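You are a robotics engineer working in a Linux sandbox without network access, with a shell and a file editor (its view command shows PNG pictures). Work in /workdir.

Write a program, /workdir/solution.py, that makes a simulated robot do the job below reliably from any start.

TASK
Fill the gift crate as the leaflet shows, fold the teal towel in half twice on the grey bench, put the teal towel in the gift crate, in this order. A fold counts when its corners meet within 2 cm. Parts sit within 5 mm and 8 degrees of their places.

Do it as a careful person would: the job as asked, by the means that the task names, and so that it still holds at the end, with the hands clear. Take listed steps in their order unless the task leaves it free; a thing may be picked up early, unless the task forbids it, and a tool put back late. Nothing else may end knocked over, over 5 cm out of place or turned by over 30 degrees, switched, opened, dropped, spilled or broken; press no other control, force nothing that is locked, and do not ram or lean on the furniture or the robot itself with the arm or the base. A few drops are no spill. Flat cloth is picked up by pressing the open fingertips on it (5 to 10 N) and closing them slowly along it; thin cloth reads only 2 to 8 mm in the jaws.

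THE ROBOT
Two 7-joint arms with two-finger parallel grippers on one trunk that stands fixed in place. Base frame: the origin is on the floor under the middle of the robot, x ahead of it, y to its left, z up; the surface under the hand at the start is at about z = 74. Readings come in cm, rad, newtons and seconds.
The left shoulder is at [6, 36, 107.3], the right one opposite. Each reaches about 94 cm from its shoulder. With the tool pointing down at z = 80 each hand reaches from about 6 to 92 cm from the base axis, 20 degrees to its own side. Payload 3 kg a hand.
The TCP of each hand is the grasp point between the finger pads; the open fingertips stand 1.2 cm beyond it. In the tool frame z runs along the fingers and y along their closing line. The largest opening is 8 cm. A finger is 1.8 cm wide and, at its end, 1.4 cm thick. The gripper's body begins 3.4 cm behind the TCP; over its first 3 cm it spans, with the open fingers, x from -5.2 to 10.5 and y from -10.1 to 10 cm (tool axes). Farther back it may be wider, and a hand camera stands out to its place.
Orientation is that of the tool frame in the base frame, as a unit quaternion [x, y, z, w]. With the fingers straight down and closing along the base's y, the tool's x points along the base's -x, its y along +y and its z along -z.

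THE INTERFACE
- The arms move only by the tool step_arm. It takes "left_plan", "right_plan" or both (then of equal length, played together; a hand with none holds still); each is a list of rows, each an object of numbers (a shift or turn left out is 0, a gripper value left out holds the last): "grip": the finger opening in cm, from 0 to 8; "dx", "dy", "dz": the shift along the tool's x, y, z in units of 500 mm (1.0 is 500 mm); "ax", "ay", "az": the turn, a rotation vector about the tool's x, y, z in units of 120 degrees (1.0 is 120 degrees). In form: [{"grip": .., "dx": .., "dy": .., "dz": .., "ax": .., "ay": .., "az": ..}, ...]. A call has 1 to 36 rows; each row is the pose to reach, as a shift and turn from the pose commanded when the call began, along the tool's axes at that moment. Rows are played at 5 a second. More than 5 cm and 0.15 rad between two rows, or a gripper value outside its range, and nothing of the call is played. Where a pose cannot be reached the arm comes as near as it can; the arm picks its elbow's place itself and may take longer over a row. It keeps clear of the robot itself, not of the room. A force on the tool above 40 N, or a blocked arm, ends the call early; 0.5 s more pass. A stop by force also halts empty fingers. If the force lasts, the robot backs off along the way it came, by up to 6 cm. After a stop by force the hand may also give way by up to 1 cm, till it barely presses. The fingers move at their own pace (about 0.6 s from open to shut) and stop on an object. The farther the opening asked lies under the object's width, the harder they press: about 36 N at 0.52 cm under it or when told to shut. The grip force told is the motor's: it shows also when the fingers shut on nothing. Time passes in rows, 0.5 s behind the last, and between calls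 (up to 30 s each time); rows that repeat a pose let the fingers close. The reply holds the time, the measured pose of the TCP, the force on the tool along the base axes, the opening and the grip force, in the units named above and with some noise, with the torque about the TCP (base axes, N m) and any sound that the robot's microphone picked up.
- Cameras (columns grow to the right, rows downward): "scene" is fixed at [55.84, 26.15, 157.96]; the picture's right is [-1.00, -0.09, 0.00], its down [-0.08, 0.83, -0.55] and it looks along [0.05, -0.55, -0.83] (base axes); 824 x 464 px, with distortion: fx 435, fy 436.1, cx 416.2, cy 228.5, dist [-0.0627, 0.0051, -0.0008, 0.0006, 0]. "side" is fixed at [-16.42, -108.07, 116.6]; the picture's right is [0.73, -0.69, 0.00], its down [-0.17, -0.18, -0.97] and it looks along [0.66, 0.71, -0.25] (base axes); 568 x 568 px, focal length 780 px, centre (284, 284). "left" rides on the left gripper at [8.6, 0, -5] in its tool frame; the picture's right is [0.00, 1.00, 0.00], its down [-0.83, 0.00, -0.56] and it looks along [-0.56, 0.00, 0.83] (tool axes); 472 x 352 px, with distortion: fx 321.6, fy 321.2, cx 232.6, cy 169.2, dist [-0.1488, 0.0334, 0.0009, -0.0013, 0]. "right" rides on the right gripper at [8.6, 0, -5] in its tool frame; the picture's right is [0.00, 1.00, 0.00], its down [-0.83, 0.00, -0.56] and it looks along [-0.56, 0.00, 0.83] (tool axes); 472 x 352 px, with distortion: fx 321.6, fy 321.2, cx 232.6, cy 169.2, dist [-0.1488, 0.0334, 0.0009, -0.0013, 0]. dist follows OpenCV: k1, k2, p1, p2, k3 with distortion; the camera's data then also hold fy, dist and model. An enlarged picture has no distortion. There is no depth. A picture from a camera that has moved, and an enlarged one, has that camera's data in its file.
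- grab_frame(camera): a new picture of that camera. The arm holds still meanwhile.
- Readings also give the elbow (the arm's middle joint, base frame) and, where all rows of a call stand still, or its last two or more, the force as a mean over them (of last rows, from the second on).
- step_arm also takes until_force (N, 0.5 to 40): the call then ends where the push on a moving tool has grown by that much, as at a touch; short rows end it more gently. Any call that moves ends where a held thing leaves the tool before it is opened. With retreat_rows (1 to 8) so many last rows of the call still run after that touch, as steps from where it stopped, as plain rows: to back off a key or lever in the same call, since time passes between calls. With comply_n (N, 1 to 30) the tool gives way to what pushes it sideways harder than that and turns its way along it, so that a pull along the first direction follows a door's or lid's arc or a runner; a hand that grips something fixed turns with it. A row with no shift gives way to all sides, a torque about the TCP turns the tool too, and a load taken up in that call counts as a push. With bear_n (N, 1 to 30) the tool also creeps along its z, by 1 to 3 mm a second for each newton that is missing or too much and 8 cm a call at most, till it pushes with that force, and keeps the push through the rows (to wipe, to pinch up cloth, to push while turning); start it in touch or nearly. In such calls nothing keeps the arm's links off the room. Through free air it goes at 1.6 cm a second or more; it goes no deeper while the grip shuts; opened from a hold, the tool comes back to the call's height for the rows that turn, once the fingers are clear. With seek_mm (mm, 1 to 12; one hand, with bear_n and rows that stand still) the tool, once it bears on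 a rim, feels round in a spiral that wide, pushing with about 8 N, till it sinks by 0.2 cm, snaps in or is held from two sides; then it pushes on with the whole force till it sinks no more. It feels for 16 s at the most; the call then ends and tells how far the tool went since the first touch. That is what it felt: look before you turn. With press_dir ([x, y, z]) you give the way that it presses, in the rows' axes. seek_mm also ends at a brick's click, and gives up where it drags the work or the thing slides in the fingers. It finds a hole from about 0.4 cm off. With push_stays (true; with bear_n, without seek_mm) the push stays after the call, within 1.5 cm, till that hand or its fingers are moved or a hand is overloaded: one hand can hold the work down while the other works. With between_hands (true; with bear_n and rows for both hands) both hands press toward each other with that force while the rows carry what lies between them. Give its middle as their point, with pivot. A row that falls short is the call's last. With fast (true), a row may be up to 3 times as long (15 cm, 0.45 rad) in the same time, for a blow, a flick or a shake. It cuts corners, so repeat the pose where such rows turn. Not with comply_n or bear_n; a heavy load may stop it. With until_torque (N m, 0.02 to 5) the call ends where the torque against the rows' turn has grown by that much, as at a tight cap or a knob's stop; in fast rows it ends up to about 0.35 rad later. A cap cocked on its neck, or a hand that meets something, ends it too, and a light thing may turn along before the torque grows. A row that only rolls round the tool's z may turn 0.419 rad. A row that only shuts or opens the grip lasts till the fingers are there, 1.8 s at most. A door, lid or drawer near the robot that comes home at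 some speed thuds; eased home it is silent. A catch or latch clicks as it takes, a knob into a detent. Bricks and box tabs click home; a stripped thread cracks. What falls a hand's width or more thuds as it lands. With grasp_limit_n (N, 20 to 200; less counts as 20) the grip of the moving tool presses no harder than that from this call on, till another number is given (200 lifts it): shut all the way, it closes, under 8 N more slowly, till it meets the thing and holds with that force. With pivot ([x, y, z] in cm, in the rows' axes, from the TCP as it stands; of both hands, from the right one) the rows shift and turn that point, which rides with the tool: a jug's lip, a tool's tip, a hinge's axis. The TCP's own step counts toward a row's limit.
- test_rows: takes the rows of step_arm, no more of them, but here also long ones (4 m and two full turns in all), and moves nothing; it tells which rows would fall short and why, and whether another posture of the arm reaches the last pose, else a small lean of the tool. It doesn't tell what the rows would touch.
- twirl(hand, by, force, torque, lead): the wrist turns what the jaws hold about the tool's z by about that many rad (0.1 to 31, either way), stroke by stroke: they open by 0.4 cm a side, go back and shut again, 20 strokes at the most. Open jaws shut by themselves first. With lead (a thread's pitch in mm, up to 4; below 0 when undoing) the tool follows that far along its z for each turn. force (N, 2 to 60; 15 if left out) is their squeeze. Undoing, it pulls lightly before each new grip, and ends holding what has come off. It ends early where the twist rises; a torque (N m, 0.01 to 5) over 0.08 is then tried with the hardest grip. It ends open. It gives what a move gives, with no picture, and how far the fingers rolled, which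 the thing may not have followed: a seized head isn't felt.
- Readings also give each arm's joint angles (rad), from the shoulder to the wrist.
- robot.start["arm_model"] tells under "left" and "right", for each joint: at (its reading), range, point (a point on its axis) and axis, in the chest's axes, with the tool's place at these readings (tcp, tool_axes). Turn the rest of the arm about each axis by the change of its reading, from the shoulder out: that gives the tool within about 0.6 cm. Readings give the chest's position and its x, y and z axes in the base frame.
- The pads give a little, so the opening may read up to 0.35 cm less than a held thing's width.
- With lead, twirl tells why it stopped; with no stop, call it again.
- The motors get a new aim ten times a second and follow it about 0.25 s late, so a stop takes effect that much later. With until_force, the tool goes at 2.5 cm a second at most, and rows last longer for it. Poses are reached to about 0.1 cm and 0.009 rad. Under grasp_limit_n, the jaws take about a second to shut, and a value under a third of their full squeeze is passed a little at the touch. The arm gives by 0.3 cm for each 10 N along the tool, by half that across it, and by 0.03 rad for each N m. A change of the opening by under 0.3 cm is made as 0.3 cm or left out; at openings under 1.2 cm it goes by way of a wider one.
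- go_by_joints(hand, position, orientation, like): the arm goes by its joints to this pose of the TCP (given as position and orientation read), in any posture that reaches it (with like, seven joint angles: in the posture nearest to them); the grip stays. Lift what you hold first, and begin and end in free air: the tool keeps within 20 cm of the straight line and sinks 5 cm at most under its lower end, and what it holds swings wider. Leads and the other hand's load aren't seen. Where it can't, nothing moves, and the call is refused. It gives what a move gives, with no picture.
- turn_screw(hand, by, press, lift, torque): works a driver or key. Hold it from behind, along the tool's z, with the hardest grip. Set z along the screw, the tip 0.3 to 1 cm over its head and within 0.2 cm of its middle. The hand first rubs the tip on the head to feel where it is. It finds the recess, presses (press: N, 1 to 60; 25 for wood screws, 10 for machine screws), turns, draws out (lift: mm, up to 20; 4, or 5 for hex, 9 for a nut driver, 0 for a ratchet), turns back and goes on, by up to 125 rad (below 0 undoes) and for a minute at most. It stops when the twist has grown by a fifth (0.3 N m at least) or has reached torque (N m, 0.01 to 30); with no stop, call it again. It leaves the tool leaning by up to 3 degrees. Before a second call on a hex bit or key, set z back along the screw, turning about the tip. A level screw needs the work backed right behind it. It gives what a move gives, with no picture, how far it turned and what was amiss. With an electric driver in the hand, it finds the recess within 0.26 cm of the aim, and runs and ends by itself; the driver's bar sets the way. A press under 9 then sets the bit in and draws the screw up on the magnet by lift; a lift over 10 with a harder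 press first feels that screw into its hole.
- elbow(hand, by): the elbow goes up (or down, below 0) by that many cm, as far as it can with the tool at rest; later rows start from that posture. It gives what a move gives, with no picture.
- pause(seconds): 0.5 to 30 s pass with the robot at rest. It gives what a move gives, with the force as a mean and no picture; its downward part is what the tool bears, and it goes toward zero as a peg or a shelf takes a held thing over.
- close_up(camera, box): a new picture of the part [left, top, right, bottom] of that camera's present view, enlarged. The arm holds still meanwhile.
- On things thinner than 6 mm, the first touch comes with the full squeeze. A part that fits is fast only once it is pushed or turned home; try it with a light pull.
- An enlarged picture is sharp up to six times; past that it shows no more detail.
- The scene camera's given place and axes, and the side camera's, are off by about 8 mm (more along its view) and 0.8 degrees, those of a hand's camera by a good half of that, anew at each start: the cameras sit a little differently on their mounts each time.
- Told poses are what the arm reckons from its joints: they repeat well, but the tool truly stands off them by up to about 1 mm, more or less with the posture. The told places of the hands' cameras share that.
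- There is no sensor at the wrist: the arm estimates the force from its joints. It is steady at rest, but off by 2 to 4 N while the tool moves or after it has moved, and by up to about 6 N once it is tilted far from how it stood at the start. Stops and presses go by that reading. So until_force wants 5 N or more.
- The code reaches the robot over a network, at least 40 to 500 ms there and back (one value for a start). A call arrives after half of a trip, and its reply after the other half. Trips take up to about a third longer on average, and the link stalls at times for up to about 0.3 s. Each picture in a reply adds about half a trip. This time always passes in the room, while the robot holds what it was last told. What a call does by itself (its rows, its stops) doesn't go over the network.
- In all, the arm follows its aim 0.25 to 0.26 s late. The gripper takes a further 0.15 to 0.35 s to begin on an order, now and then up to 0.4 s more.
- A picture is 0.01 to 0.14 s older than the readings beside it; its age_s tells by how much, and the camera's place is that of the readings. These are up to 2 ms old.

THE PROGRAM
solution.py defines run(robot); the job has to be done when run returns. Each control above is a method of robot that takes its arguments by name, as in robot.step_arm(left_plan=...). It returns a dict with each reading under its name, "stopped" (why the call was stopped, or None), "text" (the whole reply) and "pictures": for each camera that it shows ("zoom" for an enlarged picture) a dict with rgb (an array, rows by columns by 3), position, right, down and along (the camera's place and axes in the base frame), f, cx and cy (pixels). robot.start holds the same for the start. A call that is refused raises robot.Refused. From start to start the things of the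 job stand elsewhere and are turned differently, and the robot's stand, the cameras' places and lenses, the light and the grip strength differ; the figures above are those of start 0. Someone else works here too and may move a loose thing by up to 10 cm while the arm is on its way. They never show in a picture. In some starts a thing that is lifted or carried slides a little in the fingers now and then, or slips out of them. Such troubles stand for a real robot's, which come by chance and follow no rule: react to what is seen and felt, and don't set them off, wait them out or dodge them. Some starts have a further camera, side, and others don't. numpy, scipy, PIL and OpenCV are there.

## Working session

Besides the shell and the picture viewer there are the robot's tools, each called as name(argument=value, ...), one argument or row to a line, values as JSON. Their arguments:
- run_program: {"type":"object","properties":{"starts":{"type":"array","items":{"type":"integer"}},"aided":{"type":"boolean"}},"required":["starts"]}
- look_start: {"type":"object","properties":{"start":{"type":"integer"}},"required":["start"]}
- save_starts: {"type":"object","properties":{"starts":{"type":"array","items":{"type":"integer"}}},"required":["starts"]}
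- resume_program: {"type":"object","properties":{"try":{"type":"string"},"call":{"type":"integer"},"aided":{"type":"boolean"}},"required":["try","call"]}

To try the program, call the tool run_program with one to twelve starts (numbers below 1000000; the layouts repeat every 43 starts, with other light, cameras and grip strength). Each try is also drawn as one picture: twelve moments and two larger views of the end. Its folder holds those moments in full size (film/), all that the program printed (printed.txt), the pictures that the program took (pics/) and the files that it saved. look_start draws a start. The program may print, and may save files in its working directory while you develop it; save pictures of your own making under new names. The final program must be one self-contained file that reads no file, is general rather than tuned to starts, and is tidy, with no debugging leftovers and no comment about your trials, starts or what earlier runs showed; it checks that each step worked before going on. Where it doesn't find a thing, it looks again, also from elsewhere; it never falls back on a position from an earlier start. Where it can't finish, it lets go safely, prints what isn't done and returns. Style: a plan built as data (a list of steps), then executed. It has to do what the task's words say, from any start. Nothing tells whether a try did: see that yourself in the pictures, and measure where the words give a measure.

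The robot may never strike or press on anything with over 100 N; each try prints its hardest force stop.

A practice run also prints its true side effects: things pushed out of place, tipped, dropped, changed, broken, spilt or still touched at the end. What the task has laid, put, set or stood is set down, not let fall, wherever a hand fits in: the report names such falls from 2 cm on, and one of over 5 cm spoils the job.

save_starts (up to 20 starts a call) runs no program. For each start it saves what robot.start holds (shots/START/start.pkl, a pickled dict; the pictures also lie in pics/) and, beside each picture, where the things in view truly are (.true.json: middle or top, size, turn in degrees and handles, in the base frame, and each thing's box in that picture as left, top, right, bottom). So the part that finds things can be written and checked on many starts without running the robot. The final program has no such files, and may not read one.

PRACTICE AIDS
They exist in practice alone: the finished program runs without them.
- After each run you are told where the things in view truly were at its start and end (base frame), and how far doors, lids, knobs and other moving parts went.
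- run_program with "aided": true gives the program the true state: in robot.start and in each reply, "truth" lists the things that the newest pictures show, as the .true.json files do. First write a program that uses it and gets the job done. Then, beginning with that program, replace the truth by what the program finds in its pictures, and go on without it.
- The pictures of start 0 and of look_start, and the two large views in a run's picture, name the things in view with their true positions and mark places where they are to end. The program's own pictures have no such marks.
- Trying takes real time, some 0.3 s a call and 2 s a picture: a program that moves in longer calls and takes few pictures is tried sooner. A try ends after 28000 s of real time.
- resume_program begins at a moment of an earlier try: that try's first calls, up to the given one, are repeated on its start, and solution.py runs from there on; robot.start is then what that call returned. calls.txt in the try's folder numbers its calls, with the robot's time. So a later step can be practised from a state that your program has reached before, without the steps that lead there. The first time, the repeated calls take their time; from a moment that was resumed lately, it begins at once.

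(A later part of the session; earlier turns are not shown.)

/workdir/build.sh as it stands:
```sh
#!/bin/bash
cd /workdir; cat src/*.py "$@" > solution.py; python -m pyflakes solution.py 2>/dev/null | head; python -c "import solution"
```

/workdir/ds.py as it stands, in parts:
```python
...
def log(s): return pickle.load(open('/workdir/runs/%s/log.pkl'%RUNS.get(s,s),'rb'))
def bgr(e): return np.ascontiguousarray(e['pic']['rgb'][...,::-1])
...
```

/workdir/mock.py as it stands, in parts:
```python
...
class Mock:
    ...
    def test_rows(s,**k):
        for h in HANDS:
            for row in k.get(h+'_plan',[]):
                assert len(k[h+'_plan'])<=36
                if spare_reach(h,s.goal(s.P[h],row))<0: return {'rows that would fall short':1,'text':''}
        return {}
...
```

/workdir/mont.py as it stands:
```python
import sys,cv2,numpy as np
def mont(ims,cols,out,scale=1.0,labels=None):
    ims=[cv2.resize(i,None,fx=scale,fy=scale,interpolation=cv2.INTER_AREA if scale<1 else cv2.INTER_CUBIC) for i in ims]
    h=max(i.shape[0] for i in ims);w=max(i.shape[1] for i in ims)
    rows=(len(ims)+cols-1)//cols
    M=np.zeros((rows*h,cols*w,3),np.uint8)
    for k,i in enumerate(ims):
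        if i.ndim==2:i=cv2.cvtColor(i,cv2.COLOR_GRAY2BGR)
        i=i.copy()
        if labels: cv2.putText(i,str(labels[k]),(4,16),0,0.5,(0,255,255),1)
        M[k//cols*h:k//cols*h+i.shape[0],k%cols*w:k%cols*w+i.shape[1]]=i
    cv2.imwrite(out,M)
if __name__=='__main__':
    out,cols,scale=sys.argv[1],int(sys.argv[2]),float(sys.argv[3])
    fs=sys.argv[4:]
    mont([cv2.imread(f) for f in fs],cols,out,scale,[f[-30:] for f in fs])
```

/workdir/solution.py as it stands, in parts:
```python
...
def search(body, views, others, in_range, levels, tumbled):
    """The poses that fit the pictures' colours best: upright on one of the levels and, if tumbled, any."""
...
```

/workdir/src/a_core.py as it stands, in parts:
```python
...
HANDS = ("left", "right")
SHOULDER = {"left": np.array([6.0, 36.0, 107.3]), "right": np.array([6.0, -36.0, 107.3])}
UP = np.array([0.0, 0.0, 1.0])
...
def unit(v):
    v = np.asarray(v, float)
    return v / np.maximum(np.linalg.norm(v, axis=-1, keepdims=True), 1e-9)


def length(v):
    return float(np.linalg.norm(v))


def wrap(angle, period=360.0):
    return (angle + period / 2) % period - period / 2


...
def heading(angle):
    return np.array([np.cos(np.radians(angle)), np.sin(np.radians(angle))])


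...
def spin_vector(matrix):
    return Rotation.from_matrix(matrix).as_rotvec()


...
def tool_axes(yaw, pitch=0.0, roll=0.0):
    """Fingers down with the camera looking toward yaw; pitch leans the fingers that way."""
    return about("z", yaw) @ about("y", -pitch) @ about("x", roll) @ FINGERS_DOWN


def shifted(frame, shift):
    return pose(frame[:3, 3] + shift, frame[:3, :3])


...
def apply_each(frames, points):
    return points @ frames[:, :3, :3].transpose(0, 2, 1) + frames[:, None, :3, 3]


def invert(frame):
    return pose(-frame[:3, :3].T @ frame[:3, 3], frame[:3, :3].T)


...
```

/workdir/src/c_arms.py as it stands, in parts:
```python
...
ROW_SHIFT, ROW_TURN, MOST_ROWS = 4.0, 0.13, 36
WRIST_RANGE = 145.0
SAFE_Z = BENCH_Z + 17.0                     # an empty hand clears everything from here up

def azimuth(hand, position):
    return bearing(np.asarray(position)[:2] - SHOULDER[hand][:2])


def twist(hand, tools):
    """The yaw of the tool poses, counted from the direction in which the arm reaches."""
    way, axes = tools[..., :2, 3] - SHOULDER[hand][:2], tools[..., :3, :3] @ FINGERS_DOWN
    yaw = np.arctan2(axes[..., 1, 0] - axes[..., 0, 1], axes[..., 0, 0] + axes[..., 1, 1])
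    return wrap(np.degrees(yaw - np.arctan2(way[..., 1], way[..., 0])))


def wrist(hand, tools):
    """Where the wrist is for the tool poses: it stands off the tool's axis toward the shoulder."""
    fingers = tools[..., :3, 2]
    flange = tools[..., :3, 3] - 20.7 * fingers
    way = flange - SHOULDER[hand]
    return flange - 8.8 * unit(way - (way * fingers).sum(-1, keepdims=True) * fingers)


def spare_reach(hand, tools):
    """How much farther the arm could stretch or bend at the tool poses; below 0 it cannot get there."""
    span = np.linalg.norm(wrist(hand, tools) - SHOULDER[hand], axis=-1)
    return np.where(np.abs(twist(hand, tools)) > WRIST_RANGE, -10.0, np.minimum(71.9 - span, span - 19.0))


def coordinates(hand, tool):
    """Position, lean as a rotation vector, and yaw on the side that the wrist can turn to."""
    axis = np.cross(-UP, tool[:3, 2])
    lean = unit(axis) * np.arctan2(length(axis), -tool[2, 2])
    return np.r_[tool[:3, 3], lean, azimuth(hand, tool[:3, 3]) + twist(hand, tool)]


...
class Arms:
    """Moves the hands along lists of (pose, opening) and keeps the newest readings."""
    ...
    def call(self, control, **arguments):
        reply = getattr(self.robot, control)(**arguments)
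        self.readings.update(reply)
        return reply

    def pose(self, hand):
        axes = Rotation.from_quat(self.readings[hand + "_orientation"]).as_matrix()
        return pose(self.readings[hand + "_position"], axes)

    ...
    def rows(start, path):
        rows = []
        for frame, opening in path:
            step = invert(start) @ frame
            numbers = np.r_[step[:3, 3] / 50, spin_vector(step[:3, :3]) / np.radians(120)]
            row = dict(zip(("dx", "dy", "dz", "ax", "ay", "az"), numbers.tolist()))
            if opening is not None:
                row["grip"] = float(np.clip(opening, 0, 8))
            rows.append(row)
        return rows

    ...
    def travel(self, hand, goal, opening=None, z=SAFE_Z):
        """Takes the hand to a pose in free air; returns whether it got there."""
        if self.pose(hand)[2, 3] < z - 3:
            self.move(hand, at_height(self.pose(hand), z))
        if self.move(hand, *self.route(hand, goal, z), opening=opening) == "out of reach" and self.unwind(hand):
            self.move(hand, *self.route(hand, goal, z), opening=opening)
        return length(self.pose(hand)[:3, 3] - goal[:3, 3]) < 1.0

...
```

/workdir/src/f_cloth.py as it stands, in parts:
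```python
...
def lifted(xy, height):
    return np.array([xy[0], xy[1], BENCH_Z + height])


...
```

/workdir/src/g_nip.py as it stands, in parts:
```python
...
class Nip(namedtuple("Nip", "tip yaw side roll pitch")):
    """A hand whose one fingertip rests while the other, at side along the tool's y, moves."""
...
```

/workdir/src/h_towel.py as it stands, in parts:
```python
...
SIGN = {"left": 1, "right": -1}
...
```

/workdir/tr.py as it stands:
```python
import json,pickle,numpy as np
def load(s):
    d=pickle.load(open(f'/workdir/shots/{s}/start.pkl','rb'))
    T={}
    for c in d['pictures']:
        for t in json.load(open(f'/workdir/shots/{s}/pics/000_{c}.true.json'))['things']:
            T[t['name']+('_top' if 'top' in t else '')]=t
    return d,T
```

View /workdir/v/a.png

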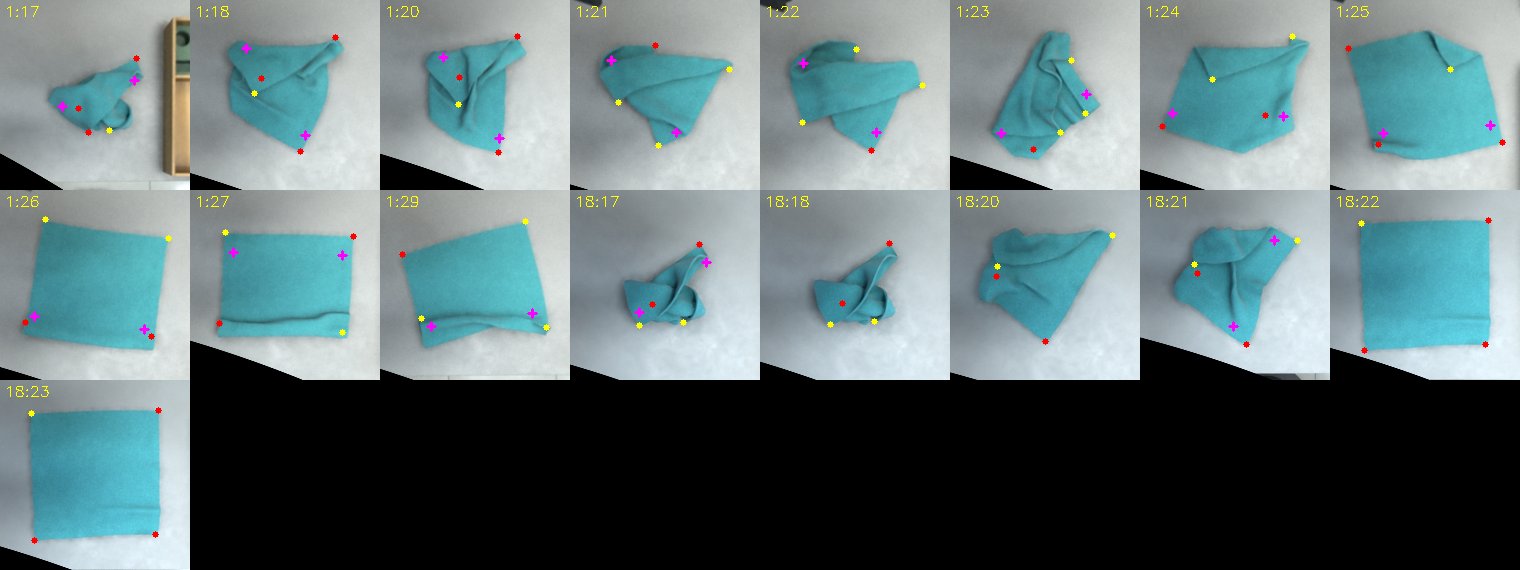

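```bash
cd /workdir && python - <<'E'
from tr import load
import numpy as np
for s in range(43):
    st,T=load(s); c=T['gift crate']; t=T.get('teal towel'); b=T.get('grey bench_top')
    print(s,'c',np.round(c['centre'][:2]).astype(int),int(c['yaw']),'t',np.round(t['centre'][:2]).astype(int) if t else None,'b',b and (b['top'][:2],int(b['yaw'])),end=' | ' if s%2==0 else '\n')
print(); print(b)
E
```

```text
0 c [ 64 -24] -94 t [64  0] b ([83.5, -38.5], -90) | 1 c [ 63 -24] -91 t [62  3] b ([83.5, -38.5], -90)
2 c [ 58 -20] -91 t [62  8] b ([78.5, -33.5], -90) | 3 c [ 60 -25] -87 t [53 10] b ([78.5, -38.5], -90)
4 c [ 66 -16] -89 t [63 14] b ([83.5, -28.5], -90) | 5 c [ 70 -21] -91 t [67  8] b ([88.5, -33.5], -90)
6 c [ 59 -20] -93 t [67 15] b ([78.5, -33.5], -90) | 7 c [ 70 -25] -92 t [70  3] b ([88.5, -38.5], -90)
8 c [ 74 -19] -92 t [73 10] b ([93.5, -33.5], -90) | 9 c [ 71 -19] -92 t [69 10] b ([88.5, -33.5], -90)
10 c [ 50 -18] -99 t [50  9] b ([68.5, -33.5], -90) | 11 c [ 60 -20] -90 t [60  5] b ([78.5, -33.5], -90)
12 c [ 64 -20] -90 t [67 14] b None | 13 c [ 61 -20] -92 t [57 15] b ([78.5, -33.5], -90)
14 c [ 56 -25] -89 t [53  4] b ([73.5, -38.5], -90) | 15 c [ 71 -24] -90 t [69  1] b None
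16 c [ 66 -20] -87 t [63 11] b ([83.5, -33.5], -90) | 17 c [ 75 -19] -87 t [75  8] b None
18 c [ 59 -20] -88 t [62 17] b ([78.5, -33.5], -90) | 19 c [ 59 -14] -90 t [61 20] b ([78.5, -28.5], -90)
20 c [ 73 -19] -92 t [72 14] b None | 21 c [55 -5] -87 t [51 26] b ([73.5, -18.5], -90)
22 c [ 60 -20] -90 t [64 15] b ([78.5, -33.5], -90) | 23 c [ 53 -19] 94 t [53 12] b ([68.5, -33.5], -90)
24 c [ 59 -20] -90 t [66 10] b ([78.5, -33.5], -90) | 25 c [ 69 -14] -92 t [66 16] b ([88.5, -28.5], -90)
26 c [ 66 -15] -89 t [63 18] b ([83.5, -28.5], -90) | 27 c [ 55 -14] -89 t [48 19] b ([73.5, -28.5], -90)
28 c [ 70 -24] -86 t [71 10] b ([88.5, -38.5], -90) | 29 c [44  6] -90 t [52 41] b ([63.5, -8.5], -90)
30 c [ 68 -20] -92 t [74 11] b ([88.5, -33.5], -90) | 31 c [ 61 -15] -92 t [57 22] b ([78.5, -28.5], -90)
32 c [55 -4] -94 t [53 29] b ([73.5, -18.5], -90) | 33 c [67 32] -46 t [51 52] b ([89.8, 35.4], -45)
34 c [ 64 -24] -90 t [66 10] b ([83.5, -38.5], -90) | 35 c [ 56 -24] -85 t [55  3] b ([73.5, -38.5], -90)
36 c [ 61 -24] -86 t [64  4] b ([78.5, -38.5], -90) | 37 c [53  4] -90 t [56 36] b ([73.5, -8.5], -90)
38 c [ 68 -19] -92 t [69 15] b ([88.5, -33.5], -90) | 39 c [ 59 -14] -90 t [58 18] b ([78.5, -28.5], -90)
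40 c [ 64 -14] -90 t [62 17] b ([83.5, -28.5], -90) | 41 c [ 54 -20] -91 t [58 10] b ([73.5, -33.5], -90)
42 c [ 48 -19] -94 t [44 12] b ([68.5, -33.5], -90) | 
{'name': 'grey bench', 'top': [68.5, -33.5, 74.0], 'size': [181.0, 79.0], 'yaw': -90.0}
```

```bash
cd /workdir && cp -r src bak/src3 && python - <<'E'
import re
p='src/c_arms.py'; s=open(p).read()
s=s.replace('''WRIST_RANGE = 145.0
''','''WRIST_MIDDLE, WRIST_RANGE = {"left": -45.0, "right": 45.0}, 160.0
UPPER_ARM, FOREARM = 32.66, 39.28
''')
s=s.replace('''    """The yaw of the tool poses, counted from the direction in which the arm reaches."""''','''    """How far the wrist is turned from the middle of its range at the tool poses."""''')
s=s.replace("return wrap(np.degrees(yaw - np.arctan2(way[..., 1], way[..., 0])))","return wrap(np.degrees(yaw - np.arctan2(way[..., 1], way[..., 0])) - WRIST_MIDDLE[hand])")
s=s.replace("np.minimum(71.9 - span, span - 19.0))\n",'''np.minimum(UPPER_ARM + FOREARM - span, span - 19.0))


def skeleton(hand, tools):
    """Points along the forearm, the wrist and the hand at the tool poses, with the elbow at its highest."""
    joint = wrist(hand, tools)
    span = np.linalg.norm(joint - SHOULDER[hand], axis=-1, keepdims=True)
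    way = (joint - SHOULDER[hand]) / span
    along = np.minimum((span ** 2 + UPPER_ARM ** 2 - FOREARM ** 2) / (2 * span), UPPER_ARM)
    elbow = SHOULDER[hand] + along * way + np.sqrt(UPPER_ARM ** 2 - along ** 2) * unit(UP - way[:, 2:] * way)
    forearm = np.linspace(elbow, joint, 7, axis=1)
    return np.concatenate([forearm, apply_each(tools, HAND_POINTS)], axis=1)
''')
s=s.replace("azimuth(hand, tool[:3, 3]) + twist(hand, tool)]","azimuth(hand, tool[:3, 3]) + WRIST_MIDDLE[hand] + twist(hand, tool)]")
s=s.replace("UPPER_ARM, FOREARM = 32.66, 39.28\n","UPPER_ARM, FOREARM = 32.66, 39.28\nHAND_POINTS = np.array([(0, 0, -24), (0, 0, -19), (0, 0, -13), (0, -7, -7), (0, 0, -7), (0, 7, -7), (9.5, 0, -7.5)])\n")
open(p,'w').write(s)
E
grep -n "twist\|WRIST_RANGE" src/*.py | cut -c1-170
cat > dev/probe.py <<'E'

import pickle,time
def run(robot):
    arms=Arms(robot); rng=np.random.default_rng(int(robot.start['pictures']['left']['rgb'].sum())); out=[]
    for h,y in (('left',30),('right',-40)): arms.travel(h,pose((44,y,111),tool_axes(0)),8)
    for h in HANDS:
        r=arms.call('elbow',hand=h,by=-4); print(h,r['time'],r[h+'_elbow'],r[h+'_joint angles'])
        r=arms.call('elbow',hand=h,by=12); print(h,r['time'],r[h+'_elbow'],r[h+'_joint angles'])
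        r=arms.call('elbow',hand=h,by=-4)
        P=arms.pose(h); sg=1 if h=='right' else -1; az=azimuth(h,P[:3,3])
        r=arms.call('go_by_joints',hand=h,position=P[:3,3].tolist(),orientation=Rotation.from_matrix(P[:3,:3]).as_quat().tolist(),like=[sg*np.radians(az),-.3,0,2.3,0,1.1,sg*np.radians(az)]); print(h,r['time'],r[h+'_elbow'],r[h+'_joint angles'])
    t0=time.time()
    while len(out)<150:
        mid=np.array([rng.uniform(45,75),rng.uniform(0,28)]); a=rng.uniform(-100,100); sp=rng.uniform(14,28); sense=rng.choice([1,-1]); T={}
        for h in HANDS:
            pin=mid+SIGN[h]*sp/2*heading(90+a); side=rng.choice([1,-1])
            T[h]=Nip(lifted(pin,1),a+180*(sense<0)-90*side,side,rng.choice([0,0,6,-12]),rng.choice([0,0,-12,12,-24,24])).pose(3)
        if min(min(spare_reach(h,T[h]),spare_reach(h,shifted(T[h],UP*10))) for h in HANDS)<1.5: continue
        S=[skeleton(h,T[h][None])[0] for h in HANDS]; d=np.linalg.norm(S[0][:,None]-S[1],axis=2).min()
        if not 6<d<22: continue
        paths=arms.paths({h:[shifted(T[h],UP*10),T[h]] for h in HANDS},shift=40.,turn=1.2)
        r=robot.test_rows(**{h+'_plan':arms.rows(arms.pose(h),p) for h,p in paths.items()})
        out.append((T,r['text'],len(paths['left'])))
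    print(time.time()-t0); pickle.dump(out,open('probe.pkl','wb'))
E
./build.sh dev/probe.py && python -c "import solution"
```

```text
src/c_arms.py:4:WRIST_MIDDLE, WRIST_RANGE = {"left": -45.0, "right": 45.0}, 160.0
src/c_arms.py:14:def twist(hand, tools):
src/c_arms.py:32:    return np.where(np.abs(twist(hand, tools)) > WRIST_RANGE, -10.0, np.minimum(UPPER_ARM + FOREARM - span, span - 19.0))
src/c_arms.py:50:    return np.r_[tool[:3, 3], lean, azimuth(hand, tool[:3, 3]) + WRIST_MIDDLE[hand] + twist(hand, tool)]
src/e_pack.py:83:    """The cost of leaning, twisting and stretching the arm for the tool poses."""
src/e_pack.py:89:    cost = (lean / 55) ** 2 + lean / 120 + (twist(hand, tools) / 150) ** 2 + np.maximum(2 - spare, 0) / 3
src/g_nip.py:52:    costs += 0.3 * (twist(hand, tools) / WRIST_RANGE) ** 4
src/g_nip.py:70:            if nip is None or (nips and abs(twist(hand, nip.pose()) - twist(hand, nips[-1].pose())) > 170):
```

run_program(
  starts=[0,2,3,4],
  aided=true,
)

```text
start 0: the program ran to its end; ended at 64 s after 160 calls; force stops 0; side effects: none; picture: runs/032_start0/film.png
truly, at the start (base frame, cm): gift crate middle [63.9, -24.0, 76.5], turned -94.0 degrees; small shampoo bottle middle [67.9, -47.7, 78.8], turned -90.0 degrees; small body wash bottle middle [73.6, -44.5, 78.8], turned -90.0 degrees; small lotion bottle middle [67.9, -41.3, 78.8], turned -90.0 degrees; hand cream jar middle [51.2, -41.8, 76.6], turned -90.0 degrees; guest soap carton middle [62.2, -44.5, 77.5], turned -90.0 degrees; lip balm middle [56.9, -46.6, 77.7], turned -167.0 degrees; scent roller middle [57.0, -40.3, 78.4], turned -90.0 degrees; nail brush carton middle [58.1, -53.3, 76.6], turned 151.0 degrees; gift card middle [78.9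, -44.5, 78.9], turned -90.0 degrees; teal towel middle [64.5, 0.4, 76.1], its own corners [[57.9, -1.8, 77.0], [63.5, 4.5, 74.2], [56.6, 4.3, 74.3], [73.5, -10.3, 74.3]], 25% lying open; grey bench top [83.5, -38.5, 74.0], turned -90.0 degrees; gift crate top [57.4, -23.5, 74.6], turned -94.0 degrees; toiletries holder middle [64.1, -44.5, 75.7], turned -90.0 degrees
truly, at the end (base frame, cm): gift crate middle [63.9, -24.0, 76.5], turned -94.0 degrees; small shampoo bottle middle [67.9, -47.7, 78.8], turned -90.0 degrees; small body wash bottle middle [73.6, -44.5, 78.8], turned -90.0 degrees; small lotion bottle middle [67.9, -41.3, 78.8], turned -90.0 degrees; hand cream jar middle [51.2, -41.8, 76.6], turned -90.0 degrees; guest soap carton middle [62.2, -44.5, 77.5], turned -90.0 degrees; lip balm middle [56.9, -46.6, 77.7], turned -167.0 degrees; scent roller middle [57.0, -40.3, 78.4], turned -90.0 degrees; nail brush carton middle [58.1, -53.3, 76.6], turned 151.0 degrees; gift card middle [78.9, -44.5, 78.9], turned -90.0 degrees; teal towel middle [64.5, 0.4, 76.1], its own corners [[57.9, -1.8, 77.0], [63.5, 4.5, 74.2], [56.6, 4.3, 74.3], [73.5, -10.3, 74.3]], 25% lying open; grey bench top [83.5, -38.5, 74.0], turned -90.0 degrees; gift crate top [57.4, -23.5, 74.6], turned -94.0 degrees; toiletries holder middle [64.1, -44.5, 75.7], turned -90.0 degrees
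left 5.1 [-1.6, 43.3, 138.19] [0.52, -0.562, -0.318, 2.491, -0.182, 1.197, 0.316]
left 6.6 [-2.82, 37.7, 138.7] [0.176, -0.532, -0.017, 2.494, -0.009, 1.182, 0.166]
left 10.4 [-2.81, 37.19, 138.69] [0.145, -0.531, 0.007, 2.494, 0.0, 1.18, 0.154]
right 12.4 [0.61, -19.4, 134.89] [-0.944, -0.737, 0.705, 2.478, 0.468, 1.3, -0.518]
right 14.2 [-2.82, -31.4, 138.39] [-0.323, -0.557, 0.194, 2.501, 0.108, 1.189, -0.197]
right 18.4 [-3.19, -34.71, 138.6] [-0.119, -0.545, 0.017, 2.503, 0.003, 1.183, -0.103]
97.1587233543396

start 2: the program ran to its end; ended at 31 s after 160 calls; force stops 0; side effects: none; picture: runs/032_start2/film.png
truly, at the start (base frame, cm): gift crate middle [58.1, -19.9, 76.5], turned -91.0 degrees; small shampoo bottle middle [62.9, -42.7, 78.8], turned -90.0 degrees; small body wash bottle middle [68.6, -39.5, 78.8], turned -90.0 degrees; small lotion bottle middle [62.9, -36.3, 78.8], turned -90.0 degrees; hand cream jar middle [46.2, -36.8, 76.6], turned -90.0 degrees; guest soap carton middle [57.2, -39.5, 77.5], turned -90.0 degrees; lip balm middle [41.8, -46.5, 77.3], turned 54.0 degrees; scent roller middle [52.0, -35.3, 78.4], turned -90.0 degrees; nail brush carton middle [52.0, -42.0, 77.0], turned -90.0 degrees; gift card middle [73.9, -39.5, 78.9], turned -90.0 degrees; teal towel middle [61.8, 7.8, 76.2], its own corners [[57.5, 2.0, 75.7], [58.7, 10.1, 74.2], [54.0, 7.7, 74.3], [75.6, 3.9, 74.4]], 24% lying open; grey bench top [78.5, -33.5, 74.0], turned -90.0 degrees; gift crate top [51.6, -19.7, 74.6], turned -91.0 degrees; toiletries holder middle [59.1, -39.5, 75.7], turned -90.0 degrees; gift set leaflet middle [90.5, -22.4, 87.3], turned -96.0 degrees
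truly, at the end (base frame, cm): gift crate middle [58.1, -19.9, 76.5], turned -91.0 degrees; small shampoo bottle middle [62.9, -42.7, 78.8], turned -90.0 degrees; small body wash bottle middle [68.6, -39.5, 78.8], turned -90.0 degrees; small lotion bottle middle [62.9, -36.3, 78.8], turned -90.0 degrees; hand cream jar middle [46.2, -36.8, 76.6], turned -90.0 degrees; guest soap carton middle [57.2, -39.5, 77.5], turned -90.0 degrees; lip balm middle [41.8, -46.5, 77.3], turned 54.0 degrees; scent roller middle [52.0, -35.3, 78.4], turned -90.0 degrees; nail brush carton middle [52.0, -42.0, 77.0], turned -90.0 degrees; gift card middle [73.9, -39.5, 78.9], turned -90.0 degrees; teal towel middle [61.8, 7.8, 76.2], its own corners [[57.5, 2.0, 75.7], [58.7, 10.1, 74.2], [54.0, 7.7, 74.3], [75.6, 3.9, 74.4]], 24% lying open; grey bench top [78.5, -33.5, 74.0], turned -90.0 degrees; gift crate top [51.6, -19.7, 74.6], turned -91.0 degrees; toiletries holder middle [59.1, -39.5, 75.7], turned -90.0 degrees
left 5.8 [-0.29, 47.41, 137.19] [0.747, -0.616, -0.511, 2.485, -0.309, 1.227, 0.426]
left 6.8 [-1.0, 45.5, 137.79] [0.642, -0.586, -0.424, 2.489, -0.251, 1.211, 0.374]
left 9.8 [-2.8, 37.18, 138.68] [0.147, -0.532, 0.009, 2.498, -0.009, 1.18, 0.161]
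right 11.7 [0.8, -18.99, 134.71] [-0.963, -0.747, 0.717, 2.478, 0.482, 1.304, -0.532]
right 13.2 [-2.5, -30.0, 138.2] [-0.407, -0.565, 0.267, 2.501, 0.152, 1.194, -0.237]
right 16.9 [-3.29, -34.8, 138.59] [-0.113, -0.546, 0.01, 2.506, 0.007, 1.18, -0.11]
84.44814348220825

start 3: the program ran to its end; ended at 51 s after 160 calls; force stops 0; side effects: none; picture: runs/032_start3/film.png
truly, at the start (base frame, cm): gift crate middle [60.0, -24.7, 76.5], turned -87.0 degrees; small shampoo bottle middle [62.9, -47.7, 78.8], turned -90.0 degrees; small body wash bottle middle [68.6, -44.5, 78.8], turned -90.0 degrees; small lotion bottle middle [62.9, -41.3, 78.8], turned -90.0 degrees; hand cream jar middle [46.2, -41.8, 76.6], turned -90.0 degrees; guest soap carton middle [57.2, -44.5, 77.5], turned -90.0 degrees; lip balm middle [51.3, -52.9, 77.3], turned 103.0 degrees; scent roller middle [52.0, -40.3, 78.4], turned -90.0 degrees; nail brush carton middle [52.0, -47.0, 77.0], turned -90.0 degrees; gift card middle [73.9, -44.5, 78.9], turned -90.0 degrees; teal towel middle [53.1, 9.6, 76.1], its own corners [[46.1, 5.9, 75.2], [50.8, 12.8, 74.2], [46.1, 13.9, 74.3], [65.5, 2.2, 74.3]], 24% lying open; grey bench top [78.5, -38.5, 74.0], turned -90.0 degrees; gift crate top [53.5, -25.0, 74.6], turned -87.0 degrees; toiletries holder middle [59.1, -44.5, 75.7], turned -90.0 degrees
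truly, at the end (base frame, cm): gift crate middle [60.0, -24.7, 76.5], turned -87.0 degrees; small shampoo bottle middle [62.9, -47.7, 78.8], turned -90.0 degrees; small body wash bottle middle [68.6, -44.5, 78.8], turned -90.0 degrees; small lotion bottle middle [62.9, -41.3, 78.8], turned -90.0 degrees; hand cream jar middle [46.2, -41.8, 76.6], turned -90.0 degrees; guest soap carton middle [57.2, -44.5, 77.5], turned -90.0 degrees; lip balm middle [51.3, -52.9, 77.3], turned 103.0 degrees; scent roller middle [52.0, -40.3, 78.4], turned -90.0 degrees; nail brush carton middle [52.0, -47.0, 77.0], turned -90.0 degrees; gift card middle [73.9, -44.5, 78.9], turned -90.0 degrees; teal towel middle [53.1, 9.6, 76.1], its own corners [[46.1, 5.9, 75.2], [50.8, 12.8, 74.2], [46.1, 13.9, 74.3], [65.5, 2.2, 74.3]], 24% lying open; grey bench top [78.5, -38.5, 74.0], turned -90.0 degrees; gift crate top [53.5, -25.0, 74.6], turned -87.0 degrees; toiletries holder middle [59.1, -44.5, 75.7], turned -90.0 degrees
left 5.1 [-1.8, 42.32, 138.41] [0.461, -0.552, -0.267, 2.492, -0.154, 1.19, 0.291]
left 6.1 [-1.8, 42.32, 138.41] [0.461, -0.552, -0.267, 2.492, -0.154, 1.19, 0.293]
left 9.4 [-2.79, 37.28, 138.71] [0.15, -0.531, 0.003, 2.494, -0.002, 1.178, 0.159]
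right 11.4 [0.92, -19.1, 134.71] [-0.967, -0.745, 0.719, 2.475, 0.482, 1.306, -0.532]
right 13.0 [-2.51, -30.0, 138.31] [-0.405, -0.564, 0.264, 2.499, 0.15, 1.194, -0.236]
right 17.0 [-3.21, -34.8, 138.6] [-0.115, -0.545, 0.01, 2.505, 0.009, 1.18, -0.108]
114.68632912635803

start 4: the program ran to its end; ended at 28 s after 160 calls; force stops 0; side effects: none; picture: runs/032_start4/film.png
truly, at the start (base frame, cm): gift crate middle [65.6, -15.5, 76.5], turned -89.0 degrees; small shampoo bottle middle [67.9, -37.7, 78.8], turned -90.0 degrees; small body wash bottle middle [73.6, -34.5, 78.8], turned -90.0 degrees; small lotion bottle middle [67.9, -31.3, 78.8], turned -90.0 degrees; hand cream jar middle [51.2, -31.8, 76.6], turned -90.0 degrees; guest soap carton middle [62.2, -34.5, 77.5], turned -90.0 degrees; lip balm middle [61.7, -43.1, 77.3], turned 137.0 degrees; scent roller middle [57.0, -30.3, 78.4], turned -90.0 degrees; nail brush carton middle [57.0, -37.0, 77.0], turned -90.0 degrees; gift card middle [78.9, -34.5, 78.9], turned -90.0 degrees; teal towel middle [62.9, 13.9, 76.4], its own corners [[55.1, 8.0, 74.6], [60.6, 17.4, 74.3], [56.6, 14.3, 74.3], [72.8, 8.2, 74.3]], 21% lying open; grey bench top [83.5, -28.5, 74.0], turned -90.0 degrees; gift crate top [59.1, -15.6, 74.6], turned -89.0 degrees; toiletries holder middle [64.1, -34.5, 75.7], turned -90.0 degrees
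truly, at the end (base frame, cm): gift crate middle [65.6, -15.5, 76.5], turned -89.0 degrees; small shampoo bottle middle [67.9, -37.7, 78.8], turned -90.0 degrees; small body wash bottle middle [73.6, -34.5, 78.8], turned -90.0 degrees; small lotion bottle middle [67.9, -31.3, 78.8], turned -90.0 degrees; hand cream jar middle [51.2, -31.8, 76.6], turned -90.0 degrees; guest soap carton middle [62.2, -34.5, 77.5], turned -90.0 degrees; lip balm middle [61.7, -43.1, 77.3], turned 137.0 degrees; scent roller middle [57.0, -30.3, 78.4], turned -90.0 degrees; nail brush carton middle [57.0, -37.0, 77.0], turned -90.0 degrees; gift card middle [78.9, -34.5, 78.9], turned -90.0 degrees; teal towel middle [62.9, 13.9, 76.4], its own corners [[55.1, 8.0, 74.6], [60.6, 17.4, 74.3], [56.6, 14.3, 74.3], [72.8, 8.2, 74.3]], 21% lying open; grey bench top [83.5, -28.5, 74.0], turned -90.0 degrees; gift crate top [59.1, -15.6, 74.6], turned -89.0 degrees; toiletries holder middle [64.1, -34.5, 75.7], turned -90.0 degrees
left 5.0 [1.7, 52.4, 135.21] [0.995, -0.721, -0.702, 2.471, -0.461, 1.292, 0.565]
left 6.7 [-2.39, 39.88, 138.57] [0.309, -0.539, -0.134, 2.494, -0.073, 1.183, 0.223]
left 10.5 [-2.89, 37.29, 138.71] [0.15, -0.534, 0.003, 2.496, 0.005, 1.18, 0.157]
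right 12.3 [-2.59, -51.29, 134.9] [0.745, -0.74, -0.709, 2.477, -0.473, 1.302, 0.314]
right 13.9 [-3.5, -40.19, 138.31] [0.199, -0.564, -0.267, 2.499, -0.152, 1.196, 0.028]
right 17.6 [-3.2, -34.9, 138.61] [-0.113, -0.543, 0.005, 2.503, 0.005, 1.183, -0.113]
83.44034934043884
```

```bash
cd /workdir && cat > t_p.py <<'E'
import pickle,glob,re,collections
from solution import *
D=[x for f in glob.glob('runs/032_*/probe.pkl') for x in pickle.load(open(f,'rb'))]
why=collections.Counter(); y=[]; M=[]
for T,text,n in D:
    k='ok' if 'fall short' not in text else 'other' if 'other arm' in text else re.search(r'row \d+: ([^;]*)',text).group(1)[:40]
    why[k]+=1; S=[skeleton(h,T[h][None])[0] for h in HANDS]; 
    if k in('ok','other'): y.append(k=='other'); M.append(np.linalg.norm(S[0][:,None]-S[1],axis=2))
print(why); y=np.array(y); M=np.array(M)
from scipy.optimize import minimize
def gap(r,M=M): return (M-r[:,None]-r).min((1,2))
def loss(r): g=gap(r); return np.logaddexp(0,np.where(y,g,-g)/1.0).sum()+.05*((r-5.5)**2).sum()
r=minimize(loss,np.full(14,6.),method='Powell').x; print(r.round(1)); g=gap(r)
for a in range(-5,7): m=(g>=a)&(g<a+1); print(a,m.sum(),y[m].sum(),end=' | ')
print(); print([t[:330] for T,t,n in D if 'other arm' in t][:2])
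E
python t_p.py
```

```text
Counter({'ok': 378, 'other': 119, 'joint 7 at its end (1 is at the shoulder': 78, 'joint 2, 7 at its end (1 is at the shoul': 20, 'joint 1, 7 at its end (1 is at the shoul': 3, "the arm would meet the robot's body": 1, 'joint 1 at its end (1 is at the shoulder': 1})
[ 5.5 10.9  5.5 10.   5.5  7.3  6.5  4.2  4.8  4.   5.1  4.6  4.6  3.1]
-5 9 9 | -4 13 9 | -3 15 13 | -2 19 14 | -1 52 29 | 0 53 17 | 1 33 7 | 2 31 6 | 3 40 4 | 4 36 3 | 5 36 1 | 6 32 2 | 
['right hand would fall short: row 4, 5 (row 4: the arm would meet the other arm; short by 1.6 cm and 0.681 rad; another posture of the arm reaches the last pose)', 'right hand would fall short: row 4, 5 (row 4: the arm would meet the other arm; short by 0.6 cm and 0.279 rad; another posture of the arm reaches the last pose)']
```

```bash
cd /workdir && cat >> t_p.py <<'E'
for h in HANDS:
    tw=np.array([float(twist(h,T[h]))+WRIST_MIDDLE[h] for T,t,n in D]); bad=np.array([bool(re.search(h+r' hand would fall short[^\n]*?7 at its',t)) for T,t,n in D])
    print(h,[(a,int(((tw>=a)&(tw<a+20)).sum()),int(bad[(tw>=a)&(tw<a+20)].sum())) for a in range(-220,220,20) if ((tw>=a)&(tw<a+20)).any()])
E
python t_p.py | tail -2
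```

```text
left [(-220, 5, 0), (-200, 18, 4), (-180, 38, 10), (-160, 65, 8), (-140, 59, 4), (-120, 43, 0), (-100, 28, 0), (-80, 18, 0), (-60, 38, 0), (-40, 25, 0), (-20, 18, 0), (0, 36, 0), (20, 61, 0), (40, 56, 0), (60, 47, 0), (80, 26, 0), (100, 19, 0)]
right [(-120, 20, 0), (-100, 19, 0), (-80, 34, 0), (-60, 48, 0), (-40, 52, 0), (-20, 47, 0), (0, 44, 0), (20, 52, 0), (40, 34, 0), (60, 33, 0), (80, 15, 0), (100, 35, 0), (120, 55, 12), (140, 42, 30), (160, 29, 27), (180, 36, 27), (200, 5, 4)]
```

```bash
cd /workdir && python - <<'E'
p='src/c_arms.py'; s=open(p).read()
s=s.replace('''        rows = []
        for frame, opening in path:
            step = invert(start) @ frame
            numbers = np.r_[step[:3, 3] / 50, spin_vector(step[:3, :3]) / np.radians(120)]
''','''        rows, turn = [], np.zeros(3)
        for frame, opening in path:
            step = invert(start) @ frame
            short = spin_vector(step[:3, :3])
            turn = min(short, short - 2 * np.pi * unit(short), key=lambda vector: length(vector - turn))
            numbers = np.r_[step[:3, 3] / 50, turn / np.radians(120)]
''')
open(p,'w').write(s)
p='dev/probe.py'; s=open(p).read()
a=s.index("    for h in HANDS:\n        r=arms.call('elbow'"); b=s.index("    t0=time")
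s=s[:a]+s[b:]
s=s.replace("[shifted(T[h],UP*10),T[h]]","[shifted(T[h],(0,SIGN[h]*12,16)),shifted(T[h],UP*10),T[h]]").replace("6<d<22","6<d<18").replace("<150","<280")
open(p,'w').write(s)
E
./build.sh dev/probe.py; sed -i 's/032_/033_/' t_p.py
```

```text
(no output)
```

run_program(
  starts=[2,11],
)

```text
start 2: the program ran to its end; ended at 30 s after 282 calls; force stops 0; side effects: none; picture: runs/033_start2/film.png
truly, at the start (base frame, cm): gift crate middle [58.1, -19.9, 76.5], turned -91.0 degrees; small shampoo bottle middle [62.9, -42.7, 78.8], turned -90.0 degrees; small body wash bottle middle [68.6, -39.5, 78.8], turned -90.0 degrees; small lotion bottle middle [62.9, -36.3, 78.8], turned -90.0 degrees; hand cream jar middle [46.2, -36.8, 76.6], turned -90.0 degrees; guest soap carton middle [57.2, -39.5, 77.5], turned -90.0 degrees; lip balm middle [41.8, -46.5, 77.3], turned 54.0 degrees; scent roller middle [52.0, -35.3, 78.4], turned -90.0 degrees; nail brush carton middle [52.0, -42.0, 77.0], turned -90.0 degrees; gift card middle [73.9, -39.5, 78.9], turned -90.0 degrees; teal towel middle [61.8, 7.8, 76.2], its own corners [[57.5, 2.0, 75.7], [58.7, 10.1, 74.2], [54.0, 7.7, 74.3], [75.6, 3.9, 74.4]], 24% lying open; grey bench top [78.5, -33.5, 74.0], turned -90.0 degrees; gift crate top [51.6, -19.7, 74.6], turned -91.0 degrees; toiletries holder middle [59.1, -39.5, 75.7], turned -90.0 degrees; gift set leaflet middle [90.5, -22.4, 87.3], turned -96.0 degrees
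truly, at the end (base frame, cm): gift crate middle [58.1, -19.9, 76.5], turned -91.0 degrees; small shampoo bottle middle [62.9, -42.7, 78.8], turned -90.0 degrees; small body wash bottle middle [68.6, -39.5, 78.8], turned -90.0 degrees; small lotion bottle middle [62.9, -36.3, 78.8], turned -90.0 degrees; hand cream jar middle [46.2, -36.8, 76.6], turned -90.0 degrees; guest soap carton middle [57.2, -39.5, 77.5], turned -90.0 degrees; lip balm middle [41.8, -46.5, 77.3], turned 54.0 degrees; scent roller middle [52.0, -35.3, 78.4], turned -90.0 degrees; nail brush carton middle [52.0, -42.0, 77.0], turned -90.0 degrees; gift card middle [73.9, -39.5, 78.9], turned -90.0 degrees; teal towel middle [61.8, 7.8, 76.2], its own corners [[57.5, 2.0, 75.7], [58.7, 10.1, 74.2], [54.0, 7.7, 74.3], [75.6, 3.9, 74.4]], 24% lying open; grey bench top [78.5, -33.5, 74.0], turned -90.0 degrees; gift crate top [51.6, -19.7, 74.6], turned -91.0 degrees; toiletries holder middle [59.1, -39.5, 75.7], turned -90.0 degrees
108.46251702308655

start 11: the program ran to its end; ended at 16 s after 282 calls; force stops 0; side effects: none; picture: runs/033_start11/film.png
truly, at the start (base frame, cm): gift crate middle [60.1, -19.5, 76.5], turned -90.0 degrees; small shampoo bottle middle [62.9, -42.7, 78.8], turned -90.0 degrees; small body wash bottle middle [68.6, -39.5, 78.8], turned -90.0 degrees; small lotion bottle middle [62.9, -36.3, 78.8], turned -90.0 degrees; hand cream jar middle [40.1, -37.6, 76.2], turned -62.0 degrees; guest soap carton middle [57.2, -39.5, 77.5], turned -90.0 degrees; lip balm middle [52.0, -41.2, 77.7], turned 98.0 degrees; scent roller middle [52.0, -35.3, 78.4], turned -90.0 degrees; nail brush carton middle [46.3, -47.9, 76.6], turned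 -13.0 degrees; gift card middle [73.9, -39.5, 78.9], turned -90.0 degrees; teal towel middle [59.9, 5.2, 76.1], its own corners [[54.9, -0.2, 75.9], [56.9, 8.3, 74.2], [52.3, 4.7, 74.3], [72.3, -1.6, 74.4]], 24% lying open; grey bench top [78.5, -33.5, 74.0], turned -90.0 degrees; gift crate top [53.6, -19.5, 74.6], turned -90.0 degrees; toiletries holder middle [59.1, -39.5, 75.7], turned -90.0 degrees
truly, at the end (base frame, cm): gift crate middle [60.1, -19.5, 76.5], turned -90.0 degrees; small shampoo bottle middle [62.9, -42.7, 78.8], turned -90.0 degrees; small body wash bottle middle [68.6, -39.5, 78.8], turned -90.0 degrees; small lotion bottle middle [62.9, -36.3, 78.8], turned -90.0 degrees; hand cream jar middle [40.1, -37.6, 76.2], turned -62.0 degrees; guest soap carton middle [57.2, -39.5, 77.5], turned -90.0 degrees; lip balm middle [52.0, -41.2, 77.7], turned 98.0 degrees; scent roller middle [52.0, -35.3, 78.4], turned -90.0 degrees; nail brush carton middle [46.3, -47.9, 76.6], turned -13.0 degrees; gift card middle [73.9, -39.5, 78.9], turned -90.0 degrees; teal towel middle [59.9, 5.2, 76.1], its own corners [[54.9, -0.2, 75.9], [56.9, 8.3, 74.2], [52.3, 4.7, 74.3], [72.3, -1.6, 74.4]], 24% lying open; grey bench top [78.5, -33.5, 74.0], turned -90.0 degrees; gift crate top [53.6, -19.5, 74.6], turned -90.0 degrees; toiletries holder middle [59.1, -39.5, 75.7], turned -90.0 degrees
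115.895751953125
```

```bash
cd /workdir && python t_p.py | cut -c1-600
```

```text
Counter({'ok': 467, 'other': 90, 'joint 1, 7 at its end (1 is at the shoul': 1, 'joint 4 at its end (1 is at the shoulder': 1, 'joint 1 at its end (1 is at the shoulder': 1})
[5.5 5.5 5.4 4.6 4.5 5.  6.7 4.2 4.  3.2 5.9 4.1 0.9 1.7]
-5 2 2 | -4 7 7 | -3 14 12 | -2 27 19 | -1 29 14 | 0 37 12 | 1 34 7 | 2 64 7 | 3 60 5 | 4 51 3 | 5 51 1 | 6 40 0 | 
['left hand would fall short: row 4, 5 (row 4: the arm would meet the other arm; short by 3.9 cm and 0.0 rad; another posture of the arm reaches the last pose)\nright hand would fall short: row 4, 5 (row 4: the arm would meet the other arm; short by 2.7 cm and 0.0 rad; another posture of the arm reaches the last pose)', 'left hand would fall short: row 4 (row 4: the arm would meet the other arm; short by 1.2 cm and 0.0 rad; another posture of the arm reaches the last pose)']
left [(-220, 6, 0), (-200, 20, 0), (-180, 30, 0), (-160, 58, 0), (-140, 44, 0), (-120, 41, 0), (-100, 18, 0), (-80, 31, 0), (-60, 31, 0), (-40, 22, 0), (-20, 17, 0), (0, 50, 0), (20, 53, 0), (40, 54, 0), (60, 46, 0), (80, 17, 0), (100, 22, 0)]
right [(-120, 27, 0), (-100, 17, 0), (-80, 35, 0), (-60, 44, 0), (-40, 45, 0), (-20, 42, 0), (0, 37, 0), (20, 32, 0), (40, 31, 0), (60, 29, 0), (80, 17, 0), (100, 37, 0), (120, 53, 0), (140, 40, 0), (160, 33, 0), (180, 32, 1), (200, 9, 0)]
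```

```bash
cd /workdir && for s in 3 11 18 36; do echo == $s; grep -A9 -e 'fold 1 out' runs/031_start$s/trace.txt | grep -v -e "see L" | cut -d' ' -f2- | cut -c1-110;  grep -A3 -e 'fold 2 out' runs/031_start$s/trace.txt | grep -v 'fold 2'| tail -n 3| cut -d' ' -f2- | cut -c1-110; done | awk '!s[$0]++'
```

```text
== 3
fold 1 out 178 ['left', 'right'] drag 0 [(0, 0), (0, 0)]
sight moved [ 0.19 -0.25  0.06  0.45] err [-0.31  0.1   0.12 -0.28]
  STOP ['pinch'] stopped in row 12 (left hand): the force on the tool passed its limit at 40 N (the readings a
pinch [('left', 0.59, 75.49, 0, 0, -78), ('right', 0.69, 75.54, 0, 0, 48)]
sight moved [-0.1  -0.1  -0.4   0.11] err [-0.1   0.04 -0.34 -0.2 ]
RESULT fold1 [1.3  0.02] [ 0.81 -0.48] z [74.5 75.7] [74.3 75.2]
fold 2 out 88 ['left'] drag 0 [(0, 0)]
sight moved [-0.05  0.1 ] err [-0.4   0.06]
pinch [('left', 0.84, 75.92, 0, 0, 8)]
--
fold 1 out -175 ['left', 'right'] drag 0 [(0, 0), (-6, 0)]
sight moved [ 0.15 -0.04  0.12  0.4 ] err [-0.06  0.02  0.08 -0.22]
pinch [('left', 0.43, 75.51, 0, 0, -70), ('right', 0.43, 75.46, 0, 0, 56)]
sight moved [ 0.03 -0.35  0.14  0.05] err [-0.17  0.28 -0.32 -0.17]
RESULT fold1 [-0.42 -0.16] [ 0.63 -0.77] z [74.5 75.5] [74.3 76.3]
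fold 2 out 95 ['left'] drag 0 [(0, 0)]
sight moved [1.08 0.24] err [-2.08 -0.02]
pinch [('left', 0.83, 76.14, 0, 0, 16)]
sight moved [-0.47  0.7 ] err [-0.31  0.19]
== 11
fold 1 out -178 ['left', 'right'] drag 4 [(0, 0), (-6, 6)]
sight moved [ 0.12 -0.39  0.04  0.3 ] err [ 0.01  0.11 -0.18 -0.24]
pinch [('left', 0.64, 75.46, 0, 0, -80), ('right', 1.39, 75.53, 0, 0, 51)]
sight moved [0.69 0.15 1.04 0.33] err [-0.28  0.05 -0.12 -0.04]
RESULT fold1 [1.2  0.05] [ 0.79 -0.33] z [74.3 74.4] [74.3 75.7]
fold 2 out -84 ['left'] drag 0 [(0, 0)]
sight moved [-0.23  0.38] err [ 0.38 -0.22]
pinch [('left', 0.83, 76.0, 0, 0, 28)]
sight moved [ 1.02 -0.55] err [-1.71 -0.12]
== 18
fold 1 out -177 ['left', 'right'] drag 0 [(0, 0), (-6, 0)]
sight moved [ 0.05 -0.1   0.13  0.45] err [-0.18 -0.04 -0.35  0.37]
pinch [('left', 1.06, 75.46, 0, 0, -77), ('right', 0.84, 75.45, 0, 0, 50)]
sight moved [ 0.01 -0.45  0.1   0.  ] err [-0.4  -0.12 -0.36 -0.09]
RESULT fold1 [0.71 0.18] [ 1.09 -0.43] z [74.4 75.3] [74.4 75.8]
fold 2 out -88 ['left'] drag 0 [(0, 0)]
sight moved [-0.05  0.2 ] err [-0.6   0.26]
pinch [('left', 1.03, 75.7, 0, 0, 27)]
sight moved [ 0.98 -0.48] err [-1.06 -0.38]
== 36
fold 1 out -177 ['left', 'right'] drag 0 [(0, 0), (0, 6)]
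sight moved [ 0.02 -0.35  0.04  0.25] err [-0.08 -0.01  0.22 -0.36]
  STOP ['pinch'] stopped in row 6 (left hand): the force on the tool passed its limit at 40 N (the readings ar
pinch [('left', 3.51, 75.48, 0, 0, -73), ('right', 3.36, 75.53, 0, 0, 54)]
sight moved [-0.1   0.25  0.05  0.25] err [-0.27  0.08  0.05 -0.16]
sheet err [-0.02 -0.27  0.21 -0.3   0.15 -0.02 -0.12  0.25] z [74.3 74.3 74.4 74.7]
sight moved [ 0.06 -0.25  0.05  0.  ] err [-0.08 -0.02  0.16 -0.3 ]
pinch [('left', 0.61, 75.48, 0, 0, -73), ('right', 0.43, 75.48, 0, 0, 54)]
sight moved [-0.06  0.35  0.09  0.35] err [-0.31  0.03  0.01 -0.14]
RESULT fold1 [-0.49  0.21] [ 0.59 -0.41] z [74.4 75.1] [74.3 76. ]
fold 2 out 90 ['left'] drag 0 [(0, 0)]
sight moved [0.6 0.2] err [-1.59 -0.05]
pinch [('left', 0.93, 75.84, 0, 0, 10)]
sight moved [-0.54  0.83] err [ 0.43 -0.26]
```

```bash
cd /workdir && python - <<'E'
from ds import *
ims=[];lab=[]
for run,idx in (('031_start11',(23,26,28,29,31)),('031_start36',(31,34,36,37,39))):
    L=log(run)
    for i in idx:
        if i==idx[-1]: i+=2
        ims.append(bgr(L[i])); lab.append('%s %d %s'%(run[4:],i,L[i]['tag'][-14:]))
mont(ims,5,'v/a.png',.66,lab)
E
```

```text
(no output)
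```

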